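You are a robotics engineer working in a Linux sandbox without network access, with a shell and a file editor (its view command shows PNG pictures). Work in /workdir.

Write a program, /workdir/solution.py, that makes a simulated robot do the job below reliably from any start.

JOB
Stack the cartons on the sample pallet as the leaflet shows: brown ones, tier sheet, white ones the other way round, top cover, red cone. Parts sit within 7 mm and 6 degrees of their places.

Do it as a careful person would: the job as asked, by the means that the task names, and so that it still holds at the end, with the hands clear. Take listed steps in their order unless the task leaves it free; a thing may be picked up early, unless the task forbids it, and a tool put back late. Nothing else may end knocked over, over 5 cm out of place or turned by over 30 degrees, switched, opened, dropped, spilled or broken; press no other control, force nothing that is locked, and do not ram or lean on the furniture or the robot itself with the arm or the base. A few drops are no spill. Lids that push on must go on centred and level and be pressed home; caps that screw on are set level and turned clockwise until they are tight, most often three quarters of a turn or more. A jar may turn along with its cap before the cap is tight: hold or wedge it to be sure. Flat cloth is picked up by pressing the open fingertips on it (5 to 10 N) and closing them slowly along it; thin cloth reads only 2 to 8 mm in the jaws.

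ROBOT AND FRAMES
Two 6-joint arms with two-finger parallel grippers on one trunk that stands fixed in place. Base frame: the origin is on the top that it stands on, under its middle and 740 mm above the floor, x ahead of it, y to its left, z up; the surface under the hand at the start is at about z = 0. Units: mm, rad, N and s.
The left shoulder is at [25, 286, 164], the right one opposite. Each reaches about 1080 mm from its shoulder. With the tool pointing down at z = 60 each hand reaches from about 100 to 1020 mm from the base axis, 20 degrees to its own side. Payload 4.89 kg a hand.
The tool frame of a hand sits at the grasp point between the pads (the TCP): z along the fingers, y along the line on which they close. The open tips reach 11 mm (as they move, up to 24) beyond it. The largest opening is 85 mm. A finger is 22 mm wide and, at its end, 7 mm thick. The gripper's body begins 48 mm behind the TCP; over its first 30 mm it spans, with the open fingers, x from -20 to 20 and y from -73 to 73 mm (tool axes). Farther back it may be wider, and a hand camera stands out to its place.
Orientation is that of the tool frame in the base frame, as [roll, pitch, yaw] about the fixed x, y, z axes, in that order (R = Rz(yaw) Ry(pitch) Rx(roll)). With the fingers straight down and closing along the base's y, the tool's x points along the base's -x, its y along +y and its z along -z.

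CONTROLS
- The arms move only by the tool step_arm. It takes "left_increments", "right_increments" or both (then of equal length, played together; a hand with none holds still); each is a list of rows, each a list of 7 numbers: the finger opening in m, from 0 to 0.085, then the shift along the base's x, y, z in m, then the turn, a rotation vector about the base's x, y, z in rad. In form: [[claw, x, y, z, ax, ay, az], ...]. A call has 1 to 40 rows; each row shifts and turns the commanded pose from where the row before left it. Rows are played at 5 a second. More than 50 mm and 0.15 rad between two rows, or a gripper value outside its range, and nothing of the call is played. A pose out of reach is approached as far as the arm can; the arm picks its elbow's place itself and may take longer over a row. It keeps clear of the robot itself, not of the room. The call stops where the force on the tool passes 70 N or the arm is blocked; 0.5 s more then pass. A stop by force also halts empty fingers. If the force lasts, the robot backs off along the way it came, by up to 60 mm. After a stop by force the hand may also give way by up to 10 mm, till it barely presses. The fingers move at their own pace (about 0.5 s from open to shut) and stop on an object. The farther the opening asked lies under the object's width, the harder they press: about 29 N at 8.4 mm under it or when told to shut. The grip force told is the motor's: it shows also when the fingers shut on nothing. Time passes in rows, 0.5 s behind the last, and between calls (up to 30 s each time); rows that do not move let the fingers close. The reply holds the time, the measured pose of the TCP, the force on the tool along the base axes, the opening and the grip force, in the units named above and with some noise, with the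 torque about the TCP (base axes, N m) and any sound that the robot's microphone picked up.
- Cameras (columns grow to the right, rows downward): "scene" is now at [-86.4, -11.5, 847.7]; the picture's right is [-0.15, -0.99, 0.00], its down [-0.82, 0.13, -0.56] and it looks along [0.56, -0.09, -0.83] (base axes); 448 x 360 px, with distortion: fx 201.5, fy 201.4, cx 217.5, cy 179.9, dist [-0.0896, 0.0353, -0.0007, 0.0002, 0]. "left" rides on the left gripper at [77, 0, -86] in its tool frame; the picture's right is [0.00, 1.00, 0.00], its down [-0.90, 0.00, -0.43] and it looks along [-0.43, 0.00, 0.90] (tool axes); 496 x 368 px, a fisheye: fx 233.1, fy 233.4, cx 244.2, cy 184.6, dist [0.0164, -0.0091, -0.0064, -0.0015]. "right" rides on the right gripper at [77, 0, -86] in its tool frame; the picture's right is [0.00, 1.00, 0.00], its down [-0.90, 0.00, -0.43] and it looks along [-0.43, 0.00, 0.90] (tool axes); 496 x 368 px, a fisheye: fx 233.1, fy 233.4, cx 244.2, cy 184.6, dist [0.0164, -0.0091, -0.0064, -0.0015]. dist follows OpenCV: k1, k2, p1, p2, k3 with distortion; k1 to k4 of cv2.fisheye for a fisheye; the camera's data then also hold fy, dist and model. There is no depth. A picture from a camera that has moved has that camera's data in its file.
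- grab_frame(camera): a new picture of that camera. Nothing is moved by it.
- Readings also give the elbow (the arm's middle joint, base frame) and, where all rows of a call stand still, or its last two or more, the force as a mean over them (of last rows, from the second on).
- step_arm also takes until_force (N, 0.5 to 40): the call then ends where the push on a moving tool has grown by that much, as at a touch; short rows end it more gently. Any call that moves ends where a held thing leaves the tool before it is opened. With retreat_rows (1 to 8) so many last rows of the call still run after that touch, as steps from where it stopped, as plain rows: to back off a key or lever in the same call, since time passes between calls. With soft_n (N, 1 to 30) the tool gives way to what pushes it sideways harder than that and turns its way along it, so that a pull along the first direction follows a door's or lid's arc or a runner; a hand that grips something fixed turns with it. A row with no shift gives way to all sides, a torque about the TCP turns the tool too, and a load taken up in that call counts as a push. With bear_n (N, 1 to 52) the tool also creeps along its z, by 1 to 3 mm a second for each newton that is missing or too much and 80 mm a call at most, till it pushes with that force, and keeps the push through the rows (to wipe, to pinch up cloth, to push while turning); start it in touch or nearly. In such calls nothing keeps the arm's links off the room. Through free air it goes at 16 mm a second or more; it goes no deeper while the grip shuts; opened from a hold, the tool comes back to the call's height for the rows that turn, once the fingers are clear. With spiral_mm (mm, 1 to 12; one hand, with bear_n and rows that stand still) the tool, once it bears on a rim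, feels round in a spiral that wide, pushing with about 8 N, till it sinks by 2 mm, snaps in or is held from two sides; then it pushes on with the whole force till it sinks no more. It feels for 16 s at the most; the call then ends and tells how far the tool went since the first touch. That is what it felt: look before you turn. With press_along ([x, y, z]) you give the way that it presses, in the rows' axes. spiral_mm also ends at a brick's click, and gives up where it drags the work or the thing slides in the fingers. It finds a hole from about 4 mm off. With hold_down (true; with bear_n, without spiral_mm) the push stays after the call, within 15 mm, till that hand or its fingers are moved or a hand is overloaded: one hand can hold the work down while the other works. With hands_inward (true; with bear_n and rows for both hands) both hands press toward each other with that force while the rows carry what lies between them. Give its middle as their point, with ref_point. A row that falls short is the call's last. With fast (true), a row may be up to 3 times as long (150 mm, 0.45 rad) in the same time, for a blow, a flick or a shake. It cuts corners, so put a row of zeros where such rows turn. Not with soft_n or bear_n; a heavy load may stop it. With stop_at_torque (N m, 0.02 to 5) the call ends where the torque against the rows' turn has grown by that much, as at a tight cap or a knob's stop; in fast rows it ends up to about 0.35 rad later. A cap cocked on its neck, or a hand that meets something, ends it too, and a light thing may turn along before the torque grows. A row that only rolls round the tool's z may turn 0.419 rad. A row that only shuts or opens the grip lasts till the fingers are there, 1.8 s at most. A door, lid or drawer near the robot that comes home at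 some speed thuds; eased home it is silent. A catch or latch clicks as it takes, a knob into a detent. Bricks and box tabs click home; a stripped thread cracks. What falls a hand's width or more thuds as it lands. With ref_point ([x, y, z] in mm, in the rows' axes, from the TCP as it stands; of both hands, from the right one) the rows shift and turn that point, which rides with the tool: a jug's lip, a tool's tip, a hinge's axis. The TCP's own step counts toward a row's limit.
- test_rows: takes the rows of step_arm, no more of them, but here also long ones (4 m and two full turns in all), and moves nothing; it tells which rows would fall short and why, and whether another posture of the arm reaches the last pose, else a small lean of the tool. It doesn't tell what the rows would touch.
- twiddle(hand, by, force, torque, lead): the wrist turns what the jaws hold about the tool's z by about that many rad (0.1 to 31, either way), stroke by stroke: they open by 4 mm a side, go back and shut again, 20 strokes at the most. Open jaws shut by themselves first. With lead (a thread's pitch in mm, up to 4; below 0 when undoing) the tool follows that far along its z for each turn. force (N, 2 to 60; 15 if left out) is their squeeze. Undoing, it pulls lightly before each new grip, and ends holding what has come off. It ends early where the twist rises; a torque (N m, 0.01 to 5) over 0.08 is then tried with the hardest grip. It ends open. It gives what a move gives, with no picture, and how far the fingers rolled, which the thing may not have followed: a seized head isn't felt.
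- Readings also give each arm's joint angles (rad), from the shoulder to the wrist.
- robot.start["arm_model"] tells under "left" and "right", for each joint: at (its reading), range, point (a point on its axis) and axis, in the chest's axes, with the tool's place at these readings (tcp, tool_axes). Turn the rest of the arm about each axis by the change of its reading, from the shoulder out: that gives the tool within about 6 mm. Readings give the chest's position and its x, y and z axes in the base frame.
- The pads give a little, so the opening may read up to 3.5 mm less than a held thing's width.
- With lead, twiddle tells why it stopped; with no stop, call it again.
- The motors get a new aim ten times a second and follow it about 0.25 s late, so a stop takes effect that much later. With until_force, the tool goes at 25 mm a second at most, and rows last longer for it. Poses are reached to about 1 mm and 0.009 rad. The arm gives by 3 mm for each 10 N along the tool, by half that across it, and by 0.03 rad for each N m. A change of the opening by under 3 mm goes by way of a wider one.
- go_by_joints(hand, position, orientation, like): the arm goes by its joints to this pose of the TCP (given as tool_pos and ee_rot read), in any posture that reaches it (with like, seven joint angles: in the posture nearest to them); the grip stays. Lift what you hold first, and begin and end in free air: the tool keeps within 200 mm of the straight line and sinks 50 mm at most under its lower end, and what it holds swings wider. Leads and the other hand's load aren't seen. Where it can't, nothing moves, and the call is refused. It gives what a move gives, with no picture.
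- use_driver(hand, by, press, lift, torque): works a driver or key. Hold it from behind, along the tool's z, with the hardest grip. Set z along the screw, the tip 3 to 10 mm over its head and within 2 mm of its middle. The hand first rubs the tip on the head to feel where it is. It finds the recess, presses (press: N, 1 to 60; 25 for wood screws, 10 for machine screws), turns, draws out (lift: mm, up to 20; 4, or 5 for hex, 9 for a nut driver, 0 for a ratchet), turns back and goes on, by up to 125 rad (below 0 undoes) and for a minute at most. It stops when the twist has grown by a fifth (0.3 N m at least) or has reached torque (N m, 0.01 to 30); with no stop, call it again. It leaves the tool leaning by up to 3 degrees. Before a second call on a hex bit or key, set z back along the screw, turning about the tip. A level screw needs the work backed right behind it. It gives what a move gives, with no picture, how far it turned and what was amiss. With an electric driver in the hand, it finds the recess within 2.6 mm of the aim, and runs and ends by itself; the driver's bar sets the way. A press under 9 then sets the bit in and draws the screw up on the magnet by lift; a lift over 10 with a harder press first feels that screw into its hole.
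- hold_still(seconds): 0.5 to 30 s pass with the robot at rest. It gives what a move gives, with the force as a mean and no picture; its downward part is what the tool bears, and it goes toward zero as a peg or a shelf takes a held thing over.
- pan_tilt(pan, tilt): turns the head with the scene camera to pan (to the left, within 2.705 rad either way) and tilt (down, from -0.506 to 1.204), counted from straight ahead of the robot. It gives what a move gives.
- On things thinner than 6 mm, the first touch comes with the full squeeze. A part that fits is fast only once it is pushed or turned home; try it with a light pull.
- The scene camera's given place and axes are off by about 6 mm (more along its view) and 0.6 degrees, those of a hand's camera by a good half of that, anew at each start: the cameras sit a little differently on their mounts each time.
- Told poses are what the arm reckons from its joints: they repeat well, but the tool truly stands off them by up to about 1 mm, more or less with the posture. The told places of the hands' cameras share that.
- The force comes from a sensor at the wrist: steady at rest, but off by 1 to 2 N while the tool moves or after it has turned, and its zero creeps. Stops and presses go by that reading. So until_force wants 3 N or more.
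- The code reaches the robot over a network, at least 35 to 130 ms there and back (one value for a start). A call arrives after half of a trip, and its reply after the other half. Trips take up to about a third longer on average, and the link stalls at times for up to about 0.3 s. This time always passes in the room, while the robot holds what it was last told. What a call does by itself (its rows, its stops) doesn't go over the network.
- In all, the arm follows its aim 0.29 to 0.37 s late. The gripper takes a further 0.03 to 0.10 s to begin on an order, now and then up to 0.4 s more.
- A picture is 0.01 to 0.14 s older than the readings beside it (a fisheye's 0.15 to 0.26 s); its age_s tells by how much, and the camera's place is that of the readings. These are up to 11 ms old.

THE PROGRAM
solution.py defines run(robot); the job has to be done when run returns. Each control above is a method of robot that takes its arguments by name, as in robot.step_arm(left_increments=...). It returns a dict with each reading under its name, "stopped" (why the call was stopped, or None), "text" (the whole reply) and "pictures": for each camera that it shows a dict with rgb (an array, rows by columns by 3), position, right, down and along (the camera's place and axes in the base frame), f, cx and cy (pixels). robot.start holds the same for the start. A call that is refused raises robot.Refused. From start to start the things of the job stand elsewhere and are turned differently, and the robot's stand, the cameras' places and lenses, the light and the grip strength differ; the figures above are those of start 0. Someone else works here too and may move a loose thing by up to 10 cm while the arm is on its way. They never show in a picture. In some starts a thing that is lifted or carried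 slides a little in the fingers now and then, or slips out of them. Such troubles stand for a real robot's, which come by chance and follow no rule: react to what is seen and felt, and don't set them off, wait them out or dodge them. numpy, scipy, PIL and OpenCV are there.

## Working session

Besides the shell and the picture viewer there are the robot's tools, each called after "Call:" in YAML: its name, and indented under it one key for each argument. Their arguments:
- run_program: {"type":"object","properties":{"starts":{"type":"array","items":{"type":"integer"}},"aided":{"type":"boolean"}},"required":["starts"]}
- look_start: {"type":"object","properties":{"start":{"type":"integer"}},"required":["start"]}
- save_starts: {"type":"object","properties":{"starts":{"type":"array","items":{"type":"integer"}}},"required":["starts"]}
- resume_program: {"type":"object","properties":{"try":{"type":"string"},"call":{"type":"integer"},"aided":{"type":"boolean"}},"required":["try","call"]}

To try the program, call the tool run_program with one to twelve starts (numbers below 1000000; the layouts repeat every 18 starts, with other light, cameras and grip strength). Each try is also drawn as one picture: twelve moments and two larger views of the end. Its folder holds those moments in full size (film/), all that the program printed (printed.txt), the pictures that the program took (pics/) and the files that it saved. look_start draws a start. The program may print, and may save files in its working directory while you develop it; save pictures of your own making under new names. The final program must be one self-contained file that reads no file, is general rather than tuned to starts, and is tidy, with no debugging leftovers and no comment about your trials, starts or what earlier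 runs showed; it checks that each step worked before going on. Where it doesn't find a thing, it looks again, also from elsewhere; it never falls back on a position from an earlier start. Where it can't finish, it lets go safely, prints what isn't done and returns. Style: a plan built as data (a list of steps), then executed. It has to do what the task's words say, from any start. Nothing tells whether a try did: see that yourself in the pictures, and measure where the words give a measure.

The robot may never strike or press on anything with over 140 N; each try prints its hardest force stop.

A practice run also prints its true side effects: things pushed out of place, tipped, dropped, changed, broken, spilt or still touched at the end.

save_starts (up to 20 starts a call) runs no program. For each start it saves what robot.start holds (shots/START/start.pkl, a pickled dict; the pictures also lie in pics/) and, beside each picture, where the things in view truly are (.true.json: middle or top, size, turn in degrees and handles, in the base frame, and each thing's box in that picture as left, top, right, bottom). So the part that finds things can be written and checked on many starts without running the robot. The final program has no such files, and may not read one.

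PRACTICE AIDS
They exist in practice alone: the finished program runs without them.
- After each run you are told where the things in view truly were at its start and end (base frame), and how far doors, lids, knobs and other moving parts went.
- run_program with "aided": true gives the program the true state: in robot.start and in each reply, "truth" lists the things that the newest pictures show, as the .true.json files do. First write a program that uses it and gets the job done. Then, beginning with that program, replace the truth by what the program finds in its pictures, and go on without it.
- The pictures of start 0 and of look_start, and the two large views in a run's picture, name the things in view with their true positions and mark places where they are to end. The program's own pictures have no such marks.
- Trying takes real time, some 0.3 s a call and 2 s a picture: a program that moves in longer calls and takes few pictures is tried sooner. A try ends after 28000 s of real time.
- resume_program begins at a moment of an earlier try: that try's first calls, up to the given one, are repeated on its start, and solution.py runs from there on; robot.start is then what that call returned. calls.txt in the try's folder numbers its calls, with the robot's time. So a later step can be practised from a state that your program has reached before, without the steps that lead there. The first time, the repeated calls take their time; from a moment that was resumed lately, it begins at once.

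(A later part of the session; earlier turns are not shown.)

```bash
cd /workdir && ls && ls dev && cat dev/core.py | sed -n 1,420p
```

```text
dev
pics
runs
shots
solution.py
start0
aided.py
c1.py
cam.py
cast.py
col.py
core.py
core_v1.py
data.py
draw.py
drop.py
ed.py
fake.py
head.py
kin.py
leaf0.png
leaf1.png
leaf2.png
leaf3.png
leaf4.png
leaf5.png
leaf6.png
leafall.py
m0.png
m1.png
m2.png
mont.py
mounts.pkl
park.py
r0.pkl
r1.pkl
rep.sh
s0_left.png
s0_right.png
s0_scene.png
show.py
t.png
t1.py
t2.py
t3.py
t3b.py
t4.py
t5.py
t6.py
t7.py
t8.py
t9.py
tail.py
top.py
vis.py
"""Stacks the sample pallet: brown cartons, tier sheet, white cartons, top cover and red cone.

Things are found by laying models of their edges over the pictures of the hand cameras. The leaflet stands
within the sweep of the right arm, so the left hand holds it aside while that arm works and then sets it back.

Lengths are in mm, angles in rad. A pose is a 4 x 4 matrix in the base frame. A thing's frame lies in the
middle of its top, the leaflet's under its foot. A hand's frame is the tool frame turned so that z points
from the fingers to the wrist.
"""

from dataclasses import dataclass, field, replace

import cv2
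import numpy as np
from numpy.linalg import inv, norm
from scipy.optimize import least_squares
from scipy.spatial.transform import Rotation

PI = np.pi


class Upset(Exception):
    """A step did not go as planned."""


# ------------------------------------------------------------------------------------------------ geometry

def frame(x=0.0, y=0.0, z=0.0, yaw=0.0, roll=0.0, pitch=0.0):
    """A pose, or a stack of poses where the arguments are arrays."""
    values = np.stack(np.broadcast_arrays(x, y, z, yaw, roll, pitch), -1)
    pose = np.tile(np.eye(4), values.shape[:-1] + (1, 1))
    pose[..., :3, :3] = Rotation.from_euler("ZXY", values[..., 3:]).as_matrix()
    pose[..., :3, 3] = values[..., :3]
    return pose


def transform(pose, points):
    return points @ np.swapaxes(pose[..., :3, :3], -1, -2) + pose[..., None, :3, 3]


def at_height(pose, z):
    return frame(z=z - pose[2, 3]) @ pose


def yaw_of(pose):
    return np.arctan2(-pose[0, 1], pose[1, 1])


def wrap(angle, period=2 * PI):
    return (angle + period / 2) % period - period / 2


def distance(a, b):
    return norm(a[..., :3, 3] - b[..., :3, 3], axis=-1)


def grid(*axes):
    """Every combination of the given values, one to a row."""
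    return np.stack(np.meshgrid(*axes, indexing="ij"), -1).reshape(-1, len(axes)).astype(float)


def around(reach, step):
    count = round(reach / step)
    return step * np.arange(-count, count + 1)


def frames(x=0, y=0, z=0, yaw=0, roll=0, pitch=0):
    """The poses for every combination of the given values."""
    turns, places = frame(0, 0, 0, *grid(yaw, roll, pitch).T), grid(x, y, z)
    poses = np.tile(turns, (len(places), 1, 1, 1))
    poses[..., :3, 3] = places[:, None]
    return poses.reshape(-1, 4, 4)


# ------------------------------------------------------------------------------------------------ the things

SQUARE = np.array([[1, 1, 0], [-1, 1, 0], [-1, -1, 0], [1, -1, 0]]) / 2

# A sample of an edge holds its point, its direction, the way off its face, a point that has the face's colour,
# the normal of the face, and the normal of a face that must be turned away for the edge to stand out.
POINT, ALONG, OUTWARD, INSIDE, FRONT, BEHIND = range(6)

# Ranges of redness and yellowness, counted from the colour of the mat.
KRAFT, KRAFT_TAPE = (0.1, 0.6, -0.01, 0.5), (0.1, 0.6, 0.16, 0.5)
PALE, PALE_TAPE = (0.05, 0.33, -0.4, -0.02), (0.05, 0.36, -0.15, 0.17)
RED = (0.55, 3, -0.4, 0.3)


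@dataclass(frozen=True)
class Grip:
    height: float  # of the TCP over the thing's top
    opening: float  # of the fingers on their way in and out
    width: float  # of the thing between the pads
    closing: float  # the opening asked for to hold it; jaws that are told to shut would squash a carton


@dataclass(eq=False)
class Shape:
    name: str
    size: tuple
    symmetry: float  # the turn after which it looks the same
    edges: list
    spots: dict  # points on it, by their colour
    grip: Grip = None
    detail: list = field(default_factory=list)  # edges that show only from close by

    def __post_init__(self):
        self.edges = np.array(self.edges)

    def close_up(self):
        return replace(self, edges=[*self.edges, *self.detail])

    def corners(self):
        top = SQUARE * self.size
        return np.r_[top, top - [0, 0, self.size[2]]]


def face_normal(corners):
    normal = np.cross(corners[1] - corners[0], corners[2] - corners[1])
    return normal / norm(normal)


def outline(corners, sides=range(4), hole=False, inset=4, inside=None, behind=None):
    """Samples along the rim of a face whose corners run anticlockwise."""
    front = face_normal(corners)
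    back = -front if behind is None else face_normal(behind)
    samples = []
    for side in sides:
        a, b = corners[side], corners[(side + 1) % 4]
        along = (b - a) / norm(b - a)
        outward = np.cross(along, front) * (-1 if hole else 1)
        for point in np.linspace(a + inset * along, b - inset * along, int(np.clip(norm(b - a) / 5, 7, 16))):
            samples.append([point, along, outward, point - 5 * outward if inside is None else inside, front, back])
    return samples


def rectangle(length, width, pose=frame(), **options):
    return outline(transform(pose, SQUARE * [length, width, 0]), **options)


def carton(name, card, tape):
    """A carton with rounded edges and a tape that runs along its top and part of the way down its ends."""
    rim = frame(z=-0.6)
    top = rectangle(110, 49.7, rim) + rectangle(110, 23.3, sides=(0, 2)) + rectangle(110, 23.3, rim, sides=(1, 3))
    ends = []
    for end in frames(yaw=[0, PI]):
        for height, width in ((54.5, 48), (19.5, 23.3)):
            ends += rectangle(height, width, end @ frame(55, 0, -height / 2, pitch=PI / 2), sides=(0, 2, 3))
    spots = {tape: grid([0, -42, 42], [-4, 4], 0), card: grid([0, -40, 40], [-18, 18], 0)}
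    return Shape(name, (110, 50, 55), PI, top, spots, Grip(-9, 64, 50, 44.5), ends)


def panel(name, side, height, colour):
    """A square board that is held by the bridge between its two finger holes."""
    holes = rectangle(34, 26, frame(y=21), hole=True) + rectangle(34, 26, frame(y=-21), hole=True)
    spots = {colour: grid([0, -70, 70], [0, -70, 70], 0)}
    return Shape(name, (side, side, height), PI, rectangle(side, side) + holes, spots, Grip(7, 28, 16, 10))


def cone():
    """A blunt pyramid. Its faces look alike, so only its silhouette counts."""
    top, foot, middle = SQUARE * 22, SQUARE * 54 - [0, 0, 70], np.zeros(3)
    faces = [np.array([foot[k], foot[(k + 1) % 4], top[(k + 1) % 4], top[k]]) for k in range(4)]
    edges = []
    for k, face in enumerate(faces):
        for side, behind in ((0, None), (1, faces[(k + 1) % 4]), (3, faces[k - 1])):
            edges += outline(face, [side], inside=middle, behind=behind)
        edges += outline(top, [k], inside=middle, behind=face)
    return Shape("red cone", (54, 54, 70), PI / 2, edges, {RED: grid([0, -6, 6], [0, -6, 6], 0)}, Grip(-3, 60, 33, 26))


def pallet():
    edges = rectangle(176, 176, inset=40)
    for gap in frames(x=[-54.75, -18.25, 18.25, 54.75]):
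        edges += rectangle(6.5, 176, gap, sides=(1, 3), hole=True)
    return Shape("pallet", (176, 176, 36), PI, edges, {KRAFT: grid([0, -70, 70], [0, -70, 70], 0)})


def leaflet():
    """A page that leans back on a stand. Its frame is at the foot, so its height counts as negative."""
    page = frame(22.3, 0, 133.5, pitch=PI / 3)
    margins = transform(page, grid([140, 10, -140], [0, -200, 200, -105, 105], 0))
    return Shape("leaflet", (193, 420, -265), 2 * PI, rectangle(300, 420, page), {PALE: margins}, Grip(256, 60, 3, 0))


BROWN, WHITE = carton("brown carton", KRAFT, KRAFT_TAPE), carton("white carton", PALE, PALE_TAPE)
SHEET, COVER = panel("tier sheet", 166, 4, PALE), panel("top cover", 176, 23, KRAFT)
CONE, PALLET, LEAFLET = cone(), pallet(), leaflet()


# ------------------------------------------------------------------------------------------------ seeing

# How freely a fit may change x, y, z, yaw, roll and pitch.
LEVEL = np.array([20, 20, 0, 0.2, 0, 0])
FREE = np.array([20, 20, 10, 0.2, 0.1, 0.1])
HELD = np.array([10, 1, 10, 0.01, 0.01, 0.2])
MOUNT = np.array([4, 4, 6, 0.008, 0.008, 0.008])


@dataclass(eq=False)
class Sighting:
    shape: Shape
    pose: np.ndarray
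    support: float = 0  # the share of its edges that the picture shows
    evidence: float = -np.inf  # edges shown, less a penalty for those that are missing


def difference(a, b, level):
    """How much two colours differ at a level of light; hue counts for more than brightness."""
    return norm((a - b) / (level + 600) @ np.float32([[0, 1, 0], [0.5, -1, 1], [0, 0, -1]]), axis=-1)


class View:
    """A hand camera's picture, with the means to lay shapes over it."""

    def __init__(self, picture, hand, opening, mount):
        self.told = np.eye(4)
        self.told[:3] = np.array([picture[key] for key in ("right", "down", "along", "position")]).T
        self.pose, self.hand = self.told @ mount, hand
        self.focal = np.array([picture["f"], picture["fy"]])
        self.centre = np.array([picture["cx"], picture["cy"]])
        self.lens = np.r_[1, picture["dist"]][::-1]
        self.light = cv2.GaussianBlur(np.float32(picture["rgb"]) ** 2, (0, 0), 0.7)
        self.hue = self.hues(np.sqrt(self.light))
        self.clear = np.zeros(self.light.shape[:2], np.uint8)
        cv2.fillConvexPoly(self.clear, cv2.convexHull(cv2.findNonZero(np.uint8(self.light[..., 1] > 1600))), 1)
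        self.hide_gripper(opening)
        self.clear = cv2.erode(self.clear, np.ones((5, 5)), borderValue=0)

    @staticmethod
    def hues(rgb):
        """Redness and yellowness relative to the green mat, which cancels the camera's colour cast."""
        r, g, b = np.moveaxis(np.log(rgb + 8), 2, 0)
        hue = np.dstack([r - g, g - b])
        lit = hue[rgb[..., 1] > 70]
        greenest = np.argsort(lit[:, 0] - 0.7 * np.minimum(lit[:, 1], 0.2))[:len(lit) // 6]
        hue -= np.median(lit[greenest], 0)
        glare = rgb[..., 0] > 248
        hue[glare, 0] = np.maximum(hue[glare, 0], 0.2)
        return hue

    def hide(self, points):
        """Leaves out of account the part of the picture that these points span."""
        cv2.fillConvexPoly(self.clear, cv2.convexHull(np.int32(self.project(points))), 0)

    def hide_gripper(self, opening):
        half, tip = opening / 2, -24 + 13 * (opening / 85) ** 3
        pad = grid([-11, 11], [half, half + 10], [tip, tip + 45])
        links = np.r_[grid([-16, 16], [half, half + 34], tip + 46), grid([-20, 20], [6, 70], 85)]
        palm = grid([-30, 30], [-40, 40], [66, 85])
        for part in (pad, links, pad * [1, -1, 1], links * [1, -1, 1], palm):
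            self.hide(transform(self.hand, part))

    def project(self, points):
        local = (points - self.pose[:3, 3]) @ self.pose[:3, :3]
        radius = np.hypot(local[..., 0], local[..., 1]) + 1e-9
        angle = np.arctan2(radius, local[..., 2])
        scale = angle * np.polyval(self.lens, np.minimum(angle, 1.3) ** 2) / radius
        return local[..., :2] * scale[..., None] * self.focal + self.centre

    def at(self, image, points):
        pixels = np.clip(self.project(points) + 0.5, 0, np.array(image.shape[1::-1]) - 1).astype(int)
        return image[pixels[..., 1], pixels[..., 0]]

    def colour_match(self, shape, poses, spots=slice(None)):
        """The share of the shape's spots that have their colour; hidden ones count in part."""
        hits = []
        for (red0, red1, yellow0, yellow1), points in shape.spots.items():
            right = np.where(self.clear, cv2.inRange(self.hue, (red0, yellow0), (red1, yellow1)) > 0, 0.6)
            hits.append(self.at(right, transform(poses, points[spots])))
        return np.concatenate(hits, -1).mean(-1)

    def facing(self, shape, poses):
        """Which of the shape's edges stand out from this side."""
        eye = np.einsum("...i,...ij->...j", self.pose[:3, 3] - poses[..., :3, 3], poses[..., :3, :3])
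        sight = eye[..., None, :] - shape.edges[:, POINT]
        sight /= norm(sight, axis=-1, keepdims=True)
        return ((sight * shape.edges[:, FRONT]).sum(-1) > 0.03) & ((sight * shape.edges[:, BEHIND]).sum(-1) < 0.03)

    def contrast(self, shape, poses, probe):
        """How strongly the picture changes across the shape's edges, from 0 to 1, for each pose."""
        points, outward = shape.edges[:, POINT], shape.edges[:, OUTWARD]
        light = np.where(self.clear[..., None], self.light, np.nan)
        inner, outer = (self.at(light, transform(poses, points + way * outward)) for way in (-probe, probe))
        change = np.tanh(difference(inner, outer, (inner + outer) / 2) / 0.3)
        return np.where(np.isfinite(change) & self.facing(shape, poses), change, 0.35).mean(-1)

    def find_edges(self, shape, pose, reach):
        """For each visible edge sample: its point, its pixel, its normal in the picture, and how far along
        that normal the picture has an edge (nan where it has none within reach pixels)."""
        visible = self.facing(shape, pose) & (self.at(self.clear, transform(pose, shape.edges[:, POINT])) > 0)
        edges = shape.edges[visible]
        points = edges[:, POINT]
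        pixel, ahead, off, inside = (self.project(transform(pose, p)) for p in
                                     (points, points + edges[:, ALONG], points + edges[:, OUTWARD], edges[:, INSIDE]))
        along = (ahead - pixel) / norm(ahead - pixel, axis=1, keepdims=True)
        normal = along[:, ::-1] * [1, -1]
        normal *= np.sign((normal * (off - pixel)).sum(1, keepdims=True))
        if not visible.any():
            return points, pixel, normal, np.zeros(0)
        steps = around(reach + 2, 0.25)
        line = pixel[:, None] + steps[:, None] * normal[:, None]
        line[:, 0] = np.where(norm(pixel - inside, axis=1, keepdims=True) > 3, inside, pixel - 3 * normal)
        profile = np.mean([cv2.remap(self.light, np.float32(line + way * along[:, None]), None, cv2.INTER_LINEAR)
                           for way in (-1.5, 0, 1.5)], 0)
        change = difference(profile[:, :1], profile, profile.mean(1, keepdims=True))
        rise = cv2.GaussianBlur(change[:, 9:-1] - change[:, 1:-9], (7, 1), 2)
        rise, steps, peak = rise[:, 1:-1], steps[6:-6], rise[:, 1:-1] >= np.maximum(rise[:, :-2], rise[:, 2:])
        merit = np.tanh(rise / 0.2) * np.exp(-0.5 * (steps / reach) ** 2) * (peak & (rise > 0.05))
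        return points, pixel, normal, np.where(merit.any(1), steps[merit.argmax(1)], np.nan)

    def judge(self, shape, pose):
        """How well the picture bears out that the shape has this pose."""
        if self.colour_match(shape, pose) < 0.62:
            return Sighting(shape, pose)
        offsets = self.find_edges(shape, pose, 1.5)[3]
        hits = np.nansum(np.exp(-(offsets / 1.3) ** 2))
        expected = max(len(offsets), 0.6 * self.facing(shape, pose).sum(), 1)
        return Sighting(shape, pose, hits / expected, hits - 0.4 * len(offsets))

    def sightings(self, shape, poses, step, count, slack=LEVEL):
        """Fits the most promising of the poses, which lie about a step apart."""
        poses = poses[self.colour_match(shape, poses, slice(1)) > 0.55]
        poses = poses[self.colour_match(shape, poses) > 0.7]
        batches = np.array_split(poses, len(poses) // 2000 + 1)
        merit = np.concatenate([self.contrast(shape, batch, 0.8 * step) for batch in batches])
        corners = shape.corners()[:4:1 if shape.symmetry < PI else 2]
        found = []
        while len(found) < count and merit.max(initial=0) > 0.35:
            guess = poses[merit.argmax()]
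            found.append(self.judge(shape, fit(shape, [guess], [self], slack)))
            swing = norm(transform(poses, corners[:1]) - transform(guess, corners), axis=2).min(1)
            merit[np.maximum(swing / 2, distance(poses, guess)) < 2.2 * step] = 0
        return found

    def best(self, shape, poses, step, slack=LEVEL):
        """The best sighting among the poses; one without support if there is none."""
        found = [Sighting(shape, poses[len(poses) // 2]), *self.sightings(shape, poses, step, 4, slack)]
        return max(found, key=lambda sighting: sighting.evidence)

    def locate(self, shape, guess, reach):
        """Looks for a level thing near a pose."""
        return self.best(shape, guess @ frames(around(reach, 2), around(reach, 2), 0, around(0.15, 0.03)), 2)

    def search(self, shape, height):
        """Looks all round under the hand for level things whose top is at a height."""
        below = frame(*self.hand[:2, 3], height)
        poses = below @ frames(around(280, 5), around(280, 5), 0, np.arange(0, shape.symmetry, 10 / shape.size[0]))
        return self.sightings(shape, poses[distance(poses, below) <= 280], 5, 8)


def fit(shape, guesses, views, slack):
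    """Draws a shape onto the edges in the views, from a guess at its pose in each of them.

    With six more slacks, the camera's mount is fitted too, and the views are corrected for it.
    """
    pose = guesses[0]

    def apply(state):
        if len(slack) > 6:
            for view in views:
                view.pose = view.told @ frame(*(state * slack)[6:])
        return pose @ frame(*(state * slack)[:6])

    def misfit(state, matches):
        moved, errors = apply(state), [0.3 * state]
        for view, (points, pixel, normal, offsets) in zip(views, matches):
            shifts = ((view.project(transform(moved, points)) - pixel) * normal).sum(1)
            errors.append(np.nan_to_num(shifts - offsets))
        return np.concatenate(errors)

    best = np.zeros(len(slack))
    for reach in (4, 3, 2, 1.5):
        matches = [view.find_edges(shape, guess, reach) for view, guess in zip(views, guesses)]
        best = least_squares(misfit, best, args=(matches,), loss="cauchy", f_scale=reach / 3, max_nfev=len(slack) + 2).x
        guesses = [apply(best)] * len(views)
    return guesses[0]


# ------------------------------------------------------------------------------------------------ moving

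class Arm:
    def __init__(self, robot, side, way_out, lookouts):
        self.robot, self.side = robot, side
        self.way_out = way_out  # poses that lead from over the work to the arm's rest
        self.lookouts = lookouts  # poses from which its camera sees its part of the table
        self.base = np.add(robot.start["arm_model"][side]["point"][0], robot.start["chest position"])[:2]
        self.mount = frame()
        self.calibrated = False
        self.claw = 85
        self.read(robot.start)

    def read(self, reply):
        self.pose = frame(*reply[f"{self.side}_tool_pos"])
        self.pose[:3, :3] = Rotation.from_euler("xyz", reply[f"{self.side}_ee_rot"]).as_matrix() * [-1, 1, -1]
        self.opening = reply[f"{self.side}_opening"]

    def holds(self):
        return self.opening > self.claw + 1.5

    def reaches(self, pose):
        """Whether the arm can work at a pose; the right one must stay clear of the leaflet that is held aside."""
        x, y = pose[:2, 3] - self.base
        return np.hypot(x, y) < 830 and (self.side == "left" or y < x)

    def bearing(self, pose):
        """The yaw of the hand at a place when the wrist is in the middle of its range."""
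        x, y = pose[:2, 3] - self.base
        return np.arctan2(y, x) + np.sign(self.base[1]) * np.arcsin(min(1, 134 / np.hypot(x, y)))

    def facing(self, pose, symmetry):
        """Of the poses that look like this one, that which needs the least turn of the wrist."""
        turn = yaw_of(pose) - self.bearing(pose)
        return pose @ frame(yaw=wrap(turn, symmetry) - turn)

    def coordinates(self, pose):
        yaw, roll, pitch = Rotation.from_matrix(pose[:3, :3]).as_euler("ZXY")
        return np.r_[pose[:3, 3], self.bearing(pose) + wrap(yaw - self.bearing(pose)), roll, pitch]

    def play(self, poses, pace, **options):
```

```bash
cd /workdir && cat dev/core.py | sed -n 420,900p; cat dev/tail.py; cat dev/ed.py; cat dev/rep.sh
```

```text
    def play(self, poses, pace, **options):
        """Takes the hand through the poses in straight lines and lets it settle; tells why it stopped, if it did."""
        path = [self.pose]
        for pose in poses:
            start, end = self.coordinates(path[-1]), self.coordinates(pose)
            count = int(max(norm((end - start)[:3]) / pace, np.abs(end - start)[3:].sum() / 0.14)) + 1
            path += list(frame(*np.linspace(start, end, count + 1)[1:].T))
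        path = np.array(path + 2 * path[-1:])
        turns = Rotation.from_matrix((path[1:] @ inv(path[:-1]))[:, :3, :3]).as_rotvec()
        rows = np.c_[np.full(len(turns), self.claw / 1000), np.diff(path[:, :3, 3], axis=0) / 1000, turns].tolist()
        for first in range(0, len(rows), 40):
            reply = self.robot.step_arm(**{f"{self.side}_increments": rows[first:first + 40]}, **options)
            self.read(reply)
            if reply["stopped"]:
                return reply["stopped"]
        return None

    def move(self, *poses, claw=None, pace=40):
        if claw is not None:
            self.claw = claw
        stopped = self.play(poses, pace)
        if stopped:
            raise Upset(stopped)

    def rise(self, height, claw=None):
        self.move(at_height(self.pose, max(height, self.pose[2, 3])), claw=claw, pace=25)

    def feel(self, pose, force):
        """Goes slowly toward a pose; tells whether the hand touched something on the way."""
        return bool(self.play([pose], 40, until_force=force))

    def look(self, *poses, **options):
        self.move(*poses, **options)
        picture = self.robot.grab_frame(camera=self.side)["pictures"][self.side]
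        return View(picture, self.pose, self.opening, self.mount)


class LeafletKeeper:
    """Lets the left hand hold the leaflet out of the way by its top edge."""

    HANDLE = frame(-54, 0, 264, -PI / 2, PI / 6) @ frame(z=-8, pitch=-0.45)
    STANDOFF = HANDLE @ frame(z=90)
    DOORWAY = frame(380, 100, 360, -1.2)
    ASIDE = frame(200, 30)

    def __init__(self, arm):
        self.arm = arm
        self.home = None
        self.away = False
        self.lift = 58

    def find(self):
        poses = frames(np.arange(100, 360, 5), np.arange(-450, 150, 5), 0, around(0.4, 0.025))
        guess = frame(230, -150) if self.home is None else self.home
        for sideways in (0, 0, 120, -120, 200):
            lookout = frame(max(guess[0, 3] + 190, 400), max(guess[1, 3] + sideways, -250), 330, pitch=0.35)
            seen = self.arm.look(lookout, claw=85).best(LEAFLET, poses, 5)
            if seen.support > 0.65 or (seen.support > 0.45 and distance(seen.pose, guess) < 8):
                return seen.pose
            if seen.support > 0.35:
                guess = seen.pose
        raise Upset("the leaflet is not to be seen")

    def grasp(self, pose):
        self.arm.move(self.DOORWAY, pose @ self.STANDOFF, claw=LEAFLET.grip.opening)
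        self.arm.feel(pose @ self.HANDLE, 8)
        self.arm.move(claw=0)
        if not self.arm.holds():
            self.let_go()
            raise Upset("the fingers missed the leaflet")
        self.away = True
        self.arm.move(frame(z=self.lift) @ self.arm.pose, pace=20)

    def let_go(self):
        self.arm.move(claw=LEAFLET.grip.opening)
        self.arm.move(self.arm.pose @ inv(self.HANDLE) @ self.STANDOFF, self.DOORWAY)

    def hold_aside(self, things):
        """Lifts the leaflet high enough to pass over the things in its way and takes it aside."""
        pose = self.find()
        if not self.away:
            self.home = pose
        way = frame(*np.linspace([*self.home[:3, 3], yaw_of(self.home)], [*self.ASIDE[:3, 3], 0]).T)
        for thing in things:
            corners = transform(inv(way) @ thing.pose, thing.shape.corners())
            if (np.abs(corners) < np.abs(LEAFLET.size) / 2 + 15).all(-1).any():
                self.lift = max(self.lift, thing.pose[2, 3] + 35)
        self.grasp(pose)
        self.arm.move(frame(z=self.lift) @ self.ASIDE @ self.HANDLE, pace=20)

    def set_back(self):
        if not self.arm.holds():
            if self.arm.claw == 0:
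                self.let_go()
            self.grasp(self.find())
        self.arm.move(frame(z=self.lift) @ self.home @ self.HANDLE, pace=20)
        self.arm.feel(frame(z=-2) @ self.home @ self.HANDLE, 6)
        self.let_go()
        pose = self.find()
        if distance(pose, self.home) > 30 or abs(yaw_of(pose) - yaw_of(self.home)) > 0.25:
            raise Upset("the leaflet is not back in its place")
        self.away = False


# ------------------------------------------------------------------------------------------------ the job

HEADROOM = 38  # under a carried thing: enough for it to slide down in the fingers on the way
SLIDES = frames(around(18, 1.5), 0, np.arange(-24, 5, 2), pitch=around(0.48, 0.04))
CONE_TAPER = 32 / 70


@dataclass(eq=False)
class Step:
    """Put a thing of this shape at this place on the pallet."""

    name: str
    shape: Shape
    place: np.ndarray  # of the thing's top, in the frame of the pallet
    neighbour: "Step" = None  # the step whose carton lies alongside
    tries: int = 0
    done: bool = False


def make_plan(gap=3.5):
    """Two pinwheels of opposite hand. Each is laid so that only its last carton has a neighbour alongside."""
    along, across = (50 + gap) / 2, (110 + gap) / 2

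    def tier(shape, hand, height):
        places = frames(yaw=hand * PI / 2 * np.arange(4)) @ frame(-along, hand * across, height)
        steps = [Step(f"{shape.name} {number}", shape, place) for number, place in enumerate(places, 1)]
        for step, following in zip(steps, steps[1:] + steps[:1]):
            step.neighbour = following
        return steps

    return [*tier(BROWN, -1, 55),
            Step(SHEET.name, SHEET, frame(z=59)),
            *tier(WHITE, 1, 114),
            Step(COVER.name, COVER, frame(z=117)),
            Step(CONE.name, CONE, frame(z=187))]


class Stacker:
    """Carries out a plan with one arm at a time."""

    def __init__(self, robot, plan):
        self.plan = plan
        self.left = Arm(robot, "left", [frame(380, 400, 330)], frames(510, [320, 50, -200], 360))
        self.right = Arm(robot, "right", [frame(410, -245, 390), frame(230, -262, 520, -0.5, 0, -0.2)],
                         frames(510, [-300, -560], 360))
        self.arm = self.left
        self.leaflet = LeafletKeeper(self.left)
        self.deck = None  # the pose of the pallet
        self.loose = []  # sightings of the things that are still to be stacked
        self.way_back = None  # where the hand can set down what it holds

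    # ---- keeping track of things

    def stack_height(self):
        return PALLET.size[2] + max((step.place[2, 3] for step in self.plan if step.tries), default=0)

    def note(self, sightings):
        """Enters sightings among the loose things, the better of two that share a spot."""
        fresh = []
        for seen in sorted(sightings, key=lambda seen: -seen.evidence) + self.loose:
            if not any(other.shape is seen.shape and distance(other.pose, seen.pose) < 45 for other in fresh):
                fresh.append(seen)
        self.loose = fresh

    def take_stock(self, views):
        """Searches the views for all that is still to be stacked."""
        found = []
        for shape in {step.shape for step in self.plan if not step.done}:
            for view in views:
                found += view.search(shape, 22 if shape is SHEET else shape.size[2])
        self.note([seen for seen in found if seen.support > (0.5 if seen.shape is CONE else 0.68)
                   and np.abs((inv(self.deck) @ seen.pose)[:2, 3]).max() > 100 and seen.pose[0, 3] > 240])

    def calibrate(self, shape, height, views):
        """Finds a flat thing and, by viewing it from several sides, how the camera really sits on the hand."""
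        arm = self.arm
        seen = max((seen for view in views for seen in view.search(shape, height)),
                   key=lambda seen: seen.evidence, default=Sighting(shape, None))
        if seen.support < 0.5:
            raise Upset(f"the {shape.name} is not to be seen")
        close = [arm.look(frame(*seen.pose[:2, 3], z, arm.bearing(seen.pose) + turn) @ frame(ahead))
                 for turn, ahead, z in ((-1.6, 40, 170), (0, 0, 260), (1.6, 40, 170))]
        guess = close[1].locate(shape, seen.pose, 80).pose
        apparent = {view: view.locate(shape, guess, 24) for view in close + views}
        usable = [view for view in apparent if view in close or apparent[view].support > 0.4]
        pose = fit(shape, [apparent[view].pose for view in usable], usable, np.r_[LEVEL, MOUNT])
        if min(view.judge(shape, pose).support for view in close) < 0.7:
            raise Upset(f"the views of the {shape.name} disagree")
        arm.mount, arm.calibrated = inv(close[0].told) @ close[0].pose, True
        for view in views:
            view.pose = view.told @ arm.mount
        return pose

    def survey(self, shift=frame()):
        arm = self.arm
        arm.rise(self.stack_height() + 60, claw=85)
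        views = [arm.look(lookout @ shift) for lookout in arm.lookouts]
        if not arm.calibrated and arm is self.left:
            self.deck = self.calibrate(PALLET, 36, views)
            self.deck = self.deck @ frame(yaw=wrap(yaw_of(self.deck), PI) - yaw_of(self.deck))
        elif not arm.calibrated:
            self.calibrate(SHEET, 22, views)
        self.take_stock(views)

    def inspect(self, shape):
        """Looks at what has been laid of a tier; a thing that is out of place counts as loose again."""
        laid = [step for step in self.plan if step.shape is shape and step.tries]
        arm = self.arm
        height = self.stack_height()
        arm.rise(height + 45)
        view = arm.look(frame(*self.deck[:2, 3], height + 100, yaw_of(arm.pose)), claw=85)
        for step in laid:
            place = self.deck @ step.place
            seen = view.locate(shape, place, 40)
            turn = abs(wrap(yaw_of(seen.pose) - yaw_of(place), shape.symmetry))
            step.done = seen.support > 0.5 and distance(seen.pose, place) < 4 and turn < 0.06
            if not step.done and seen.support > 0.6:
                self.note([seen])

    # ---- sharing the work between the arms

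    def engage(self, arm):
        """Makes room for an arm to work."""
        if arm is self.right and self.leaflet.away and self.left.holds() and self.arm is self.right:
            return
        if self.arm is self.right:
            self.retire()
        if arm is self.right:
            self.left.rise(260)
            self.leaflet.hold_aside(self.loose)
            self.arm = arm
            arm.move(arm.way_out[0])
        elif self.leaflet.away:
            self.leaflet.set_back()

    def retire(self):
        self.arm.rise(max(self.stack_height() + 60, 200))
        self.arm.move(*self.arm.way_out)
        self.arm = self.left

    def choose(self, shape):
        """The loose thing of a shape that is nearest to the pallet, with an arm that reaches it made ready."""

        def within_reach(arm):
            return [seen for seen in self.loose if seen.shape is shape and arm.reaches(seen.pose)]

        for shift in (None, frame(), frame(40, 60, -50, 0.6), frame(-40, -60, -50, -0.6)):
            for arm in sorted((self.left, self.right), key=lambda arm: arm is not self.arm):
                if shift is not None or not arm.calibrated:
                    self.engage(arm)
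                    self.survey(frame() if shift is None else shift)
                if within_reach(arm):
                    self.engage(arm)
                    return min(within_reach(arm), key=lambda seen: distance(seen.pose, self.deck) - 500 * seen.support)
        raise Upset(f"no {shape.name} is to be seen")

    # ---- handling a thing

    def pick(self, shape, pose, hold):
        """Closes in on a thing, looking again on the way, and lifts it. hold is its pose in the hand."""
        arm = self.arm

        def grasp():
            return arm.facing(pose, shape.symmetry) @ inv(hold)

        arm.rise(self.stack_height() + 50)
        hover = max(160, pose[2, 3] + 100)
        view = arm.look(at_height(grasp(), max(hover, self.stack_height() + 50)), at_height(grasp(), hover), claw=85)
        for look in range(4):
            seen = view.locate(shape, pose, 40)
            if seen.support < 0.55:
                raise Upset(f"the {shape.name} is not where it was")
            shift, pose = distance(seen.pose, pose), seen.pose
            if look and shift < 5:
                break
            view = arm.look(grasp() @ frame(z=45), claw=shape.grip.opening)
        arm.move(grasp() @ frame(z=35))
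        arm.feel(grasp(), 8)
        if distance(arm.pose, grasp()) > 4:
            raise Upset(f"the fingers met something at the {shape.name}")
        arm.move(claw=shape.grip.closing)
        if not arm.holds() or abs(arm.opening - shape.grip.width) > 4:
            arm.move(claw=shape.grip.opening)
            raise Upset(f"the fingers missed the {shape.name}")
        if distance(at_height(pose, 36), self.deck) > 110:
            self.way_back = arm.pose

    def check_hold(self, shape, hold):
        """The pose in the hand of a thing that was taken up with this hold and may have slid since."""
        arm = self.arm
        if not arm.holds():
            raise Upset(f"the {shape.name} has slipped out")
        if shape is CONE:
            return frame(z=(arm.opening - shape.grip.width) / CONE_TAPER) @ hold
        view = arm.look()
        seen = view.best(shape.close_up(), view.hand @ SLIDES @ hold, 1.5, HELD)
        if seen.support < 0.45:
            raise Upset(f"the {shape.name} hangs askew in the hand")
        return inv(view.hand) @ seen.pose

    def carry(self, goal, below):
        """Takes a held thing, which reaches so far below the TCP, over the stack or past it."""
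        arm = self.arm
        height = max(self.stack_height(), 55) + HEADROOM + below
        start, end = arm.coordinates(arm.pose), arm.coordinates(goal)
        climbed = frame(*start + (end - start) * max(0, 1 - 230 / (norm((end - start)[:2]) + 1)))
        arm.move(at_height(climbed, height), at_height(goal, height), pace=30)

    def lay(self, step, place, hold):
        """Lifts the gripped thing and sets it down at its place, allowing for how it slides in the fingers."""
        arm, shape = self.arm, step.shape
        arm.rise(arm.pose[2, 3] + 85)
        below = -transform(self.check_hold(shape, hold), shape.corners())[:, 2].min()
        self.carry(place @ inv(hold), below)
        above = arm.pose[2, 3]
        for nudge in frame([0, -2, -2, 2, 2], [0, -2, 2, -2, 2]):
            goal = place @ nudge @ inv(self.check_hold(shape, hold))
            arm.move(at_height(goal, above))
            touched = arm.feel(frame(z=-10) @ goal, 5)
            if touched and arm.pose[2, 3] < goal[2, 3] + 7:
                arm.move(claw=shape.grip.opening - 2)
                step.tries += 1
                return
            arm.rise(above)
        raise Upset(f"the {shape.name} does not go down into its place")

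    def stack(self, step):
        shape = step.shape
        thing = self.choose(shape)
        self.loose.remove(thing)
        nominal = self.deck @ step.place
        place = self.arm.facing(nominal, shape.symmetry)
        # Beside a neighbour, a finger finds room only in the hollow of the pinwheel, off the carton's middle.
        offset = 12 if step.neighbour and step.neighbour.tries else 0
        hold = frame(-offset * place[:3, 0] @ nominal[:3, 0], 0, -shape.grip.height)
        self.pick(shape, thing.pose, hold)
        self.lay(step, place, hold)
        self.inspect(shape)

    def free_hand(self):
        """Sets down whatever the working hand still holds, opens it and lifts it clear."""
        arm = self.arm
        if arm is self.left and self.leaflet.away:
            self.leaflet.set_back()
        if arm.holds():
            self.carry(self.way_back, 70)
            arm.feel(frame(z=-5) @ self.way_back, 5)
            arm.move(claw=min(arm.opening + 12, 85))
        arm.rise(max(self.stack_height() + 60, 160))

    def recover(self, step):
        """Looks at how things stand around the hand and on the pallet after an upset."""
        arm = self.arm
        self.free_hand()
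        if arm.calibrated:
            spot = frame(*arm.pose[:2, 3], 300, arm.bearing(arm.pose))
            self.take_stock([arm.look(spot @ frame(-40), claw=85)])
            if any(other.tries for other in self.plan if other.shape is step.shape):
                self.inspect(step.shape)

    def execute(self):
        self.right.rise(400)
        self.right.move(self.right.way_out[-1])
        upset = None
        for _ in range(27):
            step = next((step for step in self.plan if not step.done), None)
            if step is None:
                break
            try:
                if upset:
                    upset = None
                    self.recover(step)
                else:
                    self.stack(step)
            except Upset as trouble:
                upset = trouble
                print(f"{step.name}: {trouble}")
        self.free_hand()
        self.engage(self.left)
        self.retire()


def run(robot):
    plan = make_plan()
    Stacker(robot, plan).execute()
    print("Not done:", [step.name for step in plan if not step.done])


# ======== development only
import pickle as _pk, builtins as _b, traceback as _tb, functools as _ft, inspect as _in
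np.set_printoptions(linewidth=200, precision=1, suppress=True)
_S = dict(clock=0, pics=[], truth=None, calls=0)
_N = {'pourer carton':'brown carton','seal carton':'white carton','small tier sheet':'tier sheet','top cover':'top cover','warning cone':'red cone','sample pallet':'pallet','leaflet':'leaflet'}
def _log(*a):
    with open('log.txt', 'a') as f: _b.print('%6.1f c%d' % (_S['clock'], _S['calls']), *a, file=f)
def print(*a):
    _log('PRINT', *a)
    if 'ot done' in str(a[0]) or 'Done' in str(a[0]): _b.print(*a)
def _p(T):
    return np.r_[T[:3, 3], np.degrees(Rotation.from_matrix(T[:3, :3]).as_euler('ZXY'))]
def _err(s):
    c = [t for t in _S['truth'] or [] if _N.get(t['name']) == s.shape.name]
    if not c: return ''
    mid = (s.pose @ frame(z=-s.shape.size[2] / 2))[:3, 3]
    t = min(c, key=lambda t: norm(mid - t['centre']))
    yaw = np.radians(t['yaw'] - (0 if 'carton' in s.shape.name else 90))
    return 'ERR %s tilt %s' % (np.r_[mid - t['centre'], np.degrees(wrap(yaw_of(s.pose) - yaw, s.shape.symmetry))], t['tilt'])
def _s(s): return '%s %s sup %.2f ev %.0f %s' % (s.shape.name, _p(s.pose), s.support, s.evidence, _err(s))
def _wrap(cls, name, before=None, after=None):
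    if not hasattr(cls, name): return
    f = getattr(cls, name)
    @_ft.wraps(f)
    def g(self, *a, **k):
        if before: before(self, *a, **k)
        r = f(self, *a, **k)
        if after: after(self, r, *a, **k)
        return r
    setattr(cls, name, g)
def _who(): return '/'.join([f.function for f in _in.stack(0) if f.function not in ('g', '<lambda>', '_who', 'look', 'grab_frame', 'locate', '<listcomp>')][:1])
_wrap(View, 'best', after=lambda v, r, *a, **k: _log('   ', _who(), 'pic', len(_S['pics']) - 1, _s(r), *(['inhand', _p(inv(v.hand) @ r.pose)] if len(a) > 3 and a[3] is HELD else [])))
_wrap(Arm, 'feel', after=lambda s, r, pose, *a, **k: _log('    feel', r, 'short by', (s.pose - pose)[:3, 3], 'op', s.opening, 'grip', _S['r'][s.side + '_gripper_force'], 'F', _S['r'][s.side + '_contact_force'], _S['r'][s.side + '_torque']))
_wrap(Stacker, 'stack', before=lambda s, step: _log('STEP', step.name))
_wrap(Stacker, 'choose', after=lambda s, r, *a: _log('  chose', s.arm.side, _s(r)))
_wrap(Stacker, 'calibrate', after=lambda s, r, sh, *a: _log('  calib', _s(Sighting(sh, r)), 'mount', _p(s.arm.mount)))
_wrap(Stacker, 'take_stock', after=lambda s, r, *a, **k: [_log('  loose', _s(x)) for x in s.loose])
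_wrap(Stacker, 'inspect', after=lambda s, r, *a, **k: _log('  done', ''.join('x' if p.done else '?' if p.tries else '.' for p in s.plan)))
def _keep(s, v, *a, **k): _S['pics'][-1].update(hand=v.hand, opening=s.opening, mount=s.mount)
_wrap(Arm, 'look', after=_keep)
class _Proxy:
    def __init__(s, r): s.r = r
    def __getattr__(s, n): return getattr(s.r, n)
    def step_arm(s, **k):
        r = s.r.step_arm(**k); _S['clock'] = r['clock']; _S['calls'] += 1; _S['r'] = r
        if r['stopped'] and 'until_force' not in k or 'sound' in r['text'] or 'thud' in r['text']:
            h = 'left' if 'left_increments' in k else 'right'
            _log('  STOP', r['stopped'], r[h + '_tool_pos'], [l[:150] for l in r['text'].split('\n') if 'sound' in l or 'thud' in l])
        return r
    def grab_frame(s, camera):
        r = s.r.grab_frame(camera=camera); _S['truth'] = r.get('truth'); _S['calls'] += 1
        _S['pics'].append(dict(r['pictures'][camera], truth=r.get('truth') or [], cam=camera, tag=_who(), clock=_S['clock'])); return r
_run = run
def run(robot):
    try: _run(_Proxy(robot))
    except Exception: _log(_tb.format_exc()); raise
    finally: _pk.dump(_S['pics'], open('pics.pkl', 'wb'))
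class Ed:
    def __init__(s,f='/workdir/dev/core.py'): s.f=f; s.s=open(f).read()
    def rep(s,a,b,n=1):
        assert s.s.count(a)==n,(a,s.s.count(a)); s.s=s.s.replace(a,b)
    def span(s,a,z,b):
        """replace from the start of a up to (not including) z"""
        assert s.s.count(a)==1,(a,s.s.count(a)); i=s.s.index(a); j=s.s.index(z,i+len(a)) if z else len(s.s); s.s=s.s[:i]+b+s.s[j:]
    def save(s):
        open(s.f,'w').write(s.s)
        open('/workdir/solution.py','w').write(open('/workdir/dev/core.py').read()+open('/workdir/dev/tail.py').read())
#!/bin/bash
# short report of runs: rep.sh NNN
for f in /workdir/runs/$1_*/log.txt; do echo "== $f"; grep -e inhand -e STOP -e PRINT -e Error -e "done .*?" $f | grep -v -e "PRINT.*stopped in" -e "Not done: \[\]" | sed -e 's/\[[^]]*\] sup/sup/' -e 's/: the held.*one//' | awk '!/inhand/{print;next} {split($0,a,"inhand"); gsub(/[][]/," ",a[2]); split(a[2],b," "); if (b[6]>6||b[6]<-6|| ($0~/carton/ && b[3]<2) || ($0~/sheet|cover/ && b[3]<-12)) print}' | cut -c1-170; done
```

Call:
run_program:
  starts: [72,66,68]
  aided: true

```text
start 72: the program ran to its end; ended at 664 s after 413 calls; force stops 0; side effects: none; picture: runs/018_start72/film.png
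truly, at the start (base frame, mm): pourer carton middle [681.0, -215.0, 28.0], turned -113.0 degrees; pourer carton middle [643.0, -36.0, 28.0], turned 169.0 degrees; pourer carton middle [632.0, -372.0, 28.0], turned -149.0 degrees; pourer carton middle [657.0, 75.0, 28.0], turned -177.0 degrees; seal carton middle [624.0, 147.0, 28.0], turned -1.0 degrees; seal carton middle [645.0, -499.0, 28.0], turned 44.0 degrees; seal carton middle [597.0, 301.0, 28.0], turned -150.0 degrees; seal carton middle [648.0, -663.0, 28.0], turned -131.0 degrees; small tier sheet middle [465.0, -435.0, 20.0], turned 90.0 degrees; top cover middle [392.0, 40.0, 12.0], turned 171.0 degrees; warning cone middle [350.0, 225.0, 35.0], turned -56.0 degrees; sample pallet middle [520.0, -200.0, 18.0], turned 90.0 degrees; leaflet middle [252.0, -318.0, 133.0], turned 94.0 degrees
truly, at the end (base frame, mm): pourer carton middle [493.0, -257.0, 64.0], turned 180.0 degrees; pourer carton middle [463.0, -173.0, 64.0], turned 90.0 degrees; seal carton middle [547.0, -257.0, 123.0], turned 0.0 degrees; seal carton middle [493.0, -144.0, 123.0], turned 0.0 degrees; seal carton middle [576.0, -173.0, 123.0], turned 90.0 degrees; seal carton middle [463.0, -227.0, 123.0], turned -90.0 degrees; small tier sheet middle [521.0, -201.0, 93.0], turned 90.0 degrees; top cover middle [520.0, -199.0, 142.0], turned -90.0 degrees; warning cone middle [350.0, 225.0, 35.0], turned -56.0 degrees; leaflet middle [228.0, -319.0, 133.0], turned 98.0 degrees; sample pallet middle [520.0, -200.0, 18.0], turned 90.0 degrees
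Not done: ['red cone']

start 66: the program ran to its end; ended at 461 s after 264 calls; force stops 0; side effects: none; picture: runs/018_start66/film.png
truly, at the start (base frame, mm): pourer carton middle [689.0, -231.0, 28.0], turned -170.0 degrees; pourer carton middle [677.0, -121.0, 28.0], turned 81.0 degrees; pourer carton middle [666.0, -361.0, 28.0], turned -92.0 degrees; pourer carton middle [669.0, 96.0, 28.0], turned 173.0 degrees; seal carton middle [644.0, 215.0, 28.0], turned -172.0 degrees; seal carton middle [643.0, -467.0, 28.0], turned 171.0 degrees; seal carton middle [678.0, -7.0, 28.0], turned -15.0 degrees; seal carton middle [473.0, -551.0, 28.0], turned 21.0 degrees; small tier sheet middle [465.0, -385.0, 20.0], turned 90.0 degrees; top cover middle [398.0, 262.0, 12.0], turned 41.0 degrees; warning cone middle [646.0, 318.0, 35.0], turned 10.0 degrees; sample pallet middle [520.0, -150.0, 18.0], turned 90.0 degrees; leaflet middle [191.0, -144.0, 133.0], turned 89.0 degrees
truly, at the end (base frame, mm): pourer carton middle [494.0, -207.0, 64.0], turned 180.0 degrees; pourer carton middle [463.0, -122.0, 64.0], turned 90.0 degrees; seal carton middle [463.0, -177.0, 123.0], turned -90.0 degrees; seal carton middle [493.0, -94.0, 123.0], turned 0.0 degrees; seal carton middle [547.0, -208.0, 123.0], turned 0.0 degrees; small tier sheet middle [520.0, -151.0, 93.0], turned 90.0 degrees; top cover middle [520.0, -150.0, 142.0], turned 90.0 degrees; warning cone middle [520.0, -150.0, 188.0], turned 0.0 degrees
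Not done: []

start 68: the program ran to its end; ended at 534 s after 284 calls; force stops 0; side effects: none; picture: runs/018_start68/film.png
truly, at the start (base frame, mm): pourer carton middle [637.0, -296.0, 28.0], turned -178.0 degrees; pourer carton middle [610.0, 29.0, 28.0], turned -94.0 degrees; pourer carton middle [628.0, -649.0, 28.0], turned 155.0 degrees; pourer carton middle [667.0, -153.0, 28.0], turned -93.0 degrees; seal carton middle [655.0, 137.0, 28.0], turned 170.0 degrees; seal carton middle [629.0, -419.0, 28.0], turned 136.0 degrees; seal carton middle [558.0, 322.0, 28.0], turned 3.0 degrees; seal carton middle [512.0, -595.0, 28.0], turned -91.0 degrees; small tier sheet middle [465.0, -385.0, 20.0], turned 90.0 degrees; top cover middle [454.0, 74.0, 12.0], turned -171.0 degrees; warning cone middle [664.0, 245.0, 35.0], turned 9.0 degrees; sample pallet middle [520.0, -150.0, 18.0], turned 90.0 degrees; leaflet middle [199.0, -164.0, 133.0], turned 91.0 degrees
truly, at the end (base frame, mm): pourer carton middle [494.0, -207.0, 64.0], turned 0.0 degrees; pourer carton middle [464.0, -122.0, 64.0], turned -90.0 degrees; seal carton middle [464.0, -176.0, 123.0], turned -90.0 degrees; seal carton middle [493.0, -92.0, 123.0], turned -180.0 degrees; seal carton middle [547.0, -207.0, 123.0], turned 0.0 degrees; small tier sheet middle [520.0, -149.0, 93.0], turned 90.0 degrees; top cover middle [521.0, -150.0, 142.0], turned -90.0 degrees; warning cone middle [519.0, -150.0, 188.0], turned 0.0 degrees
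Not done: []
```

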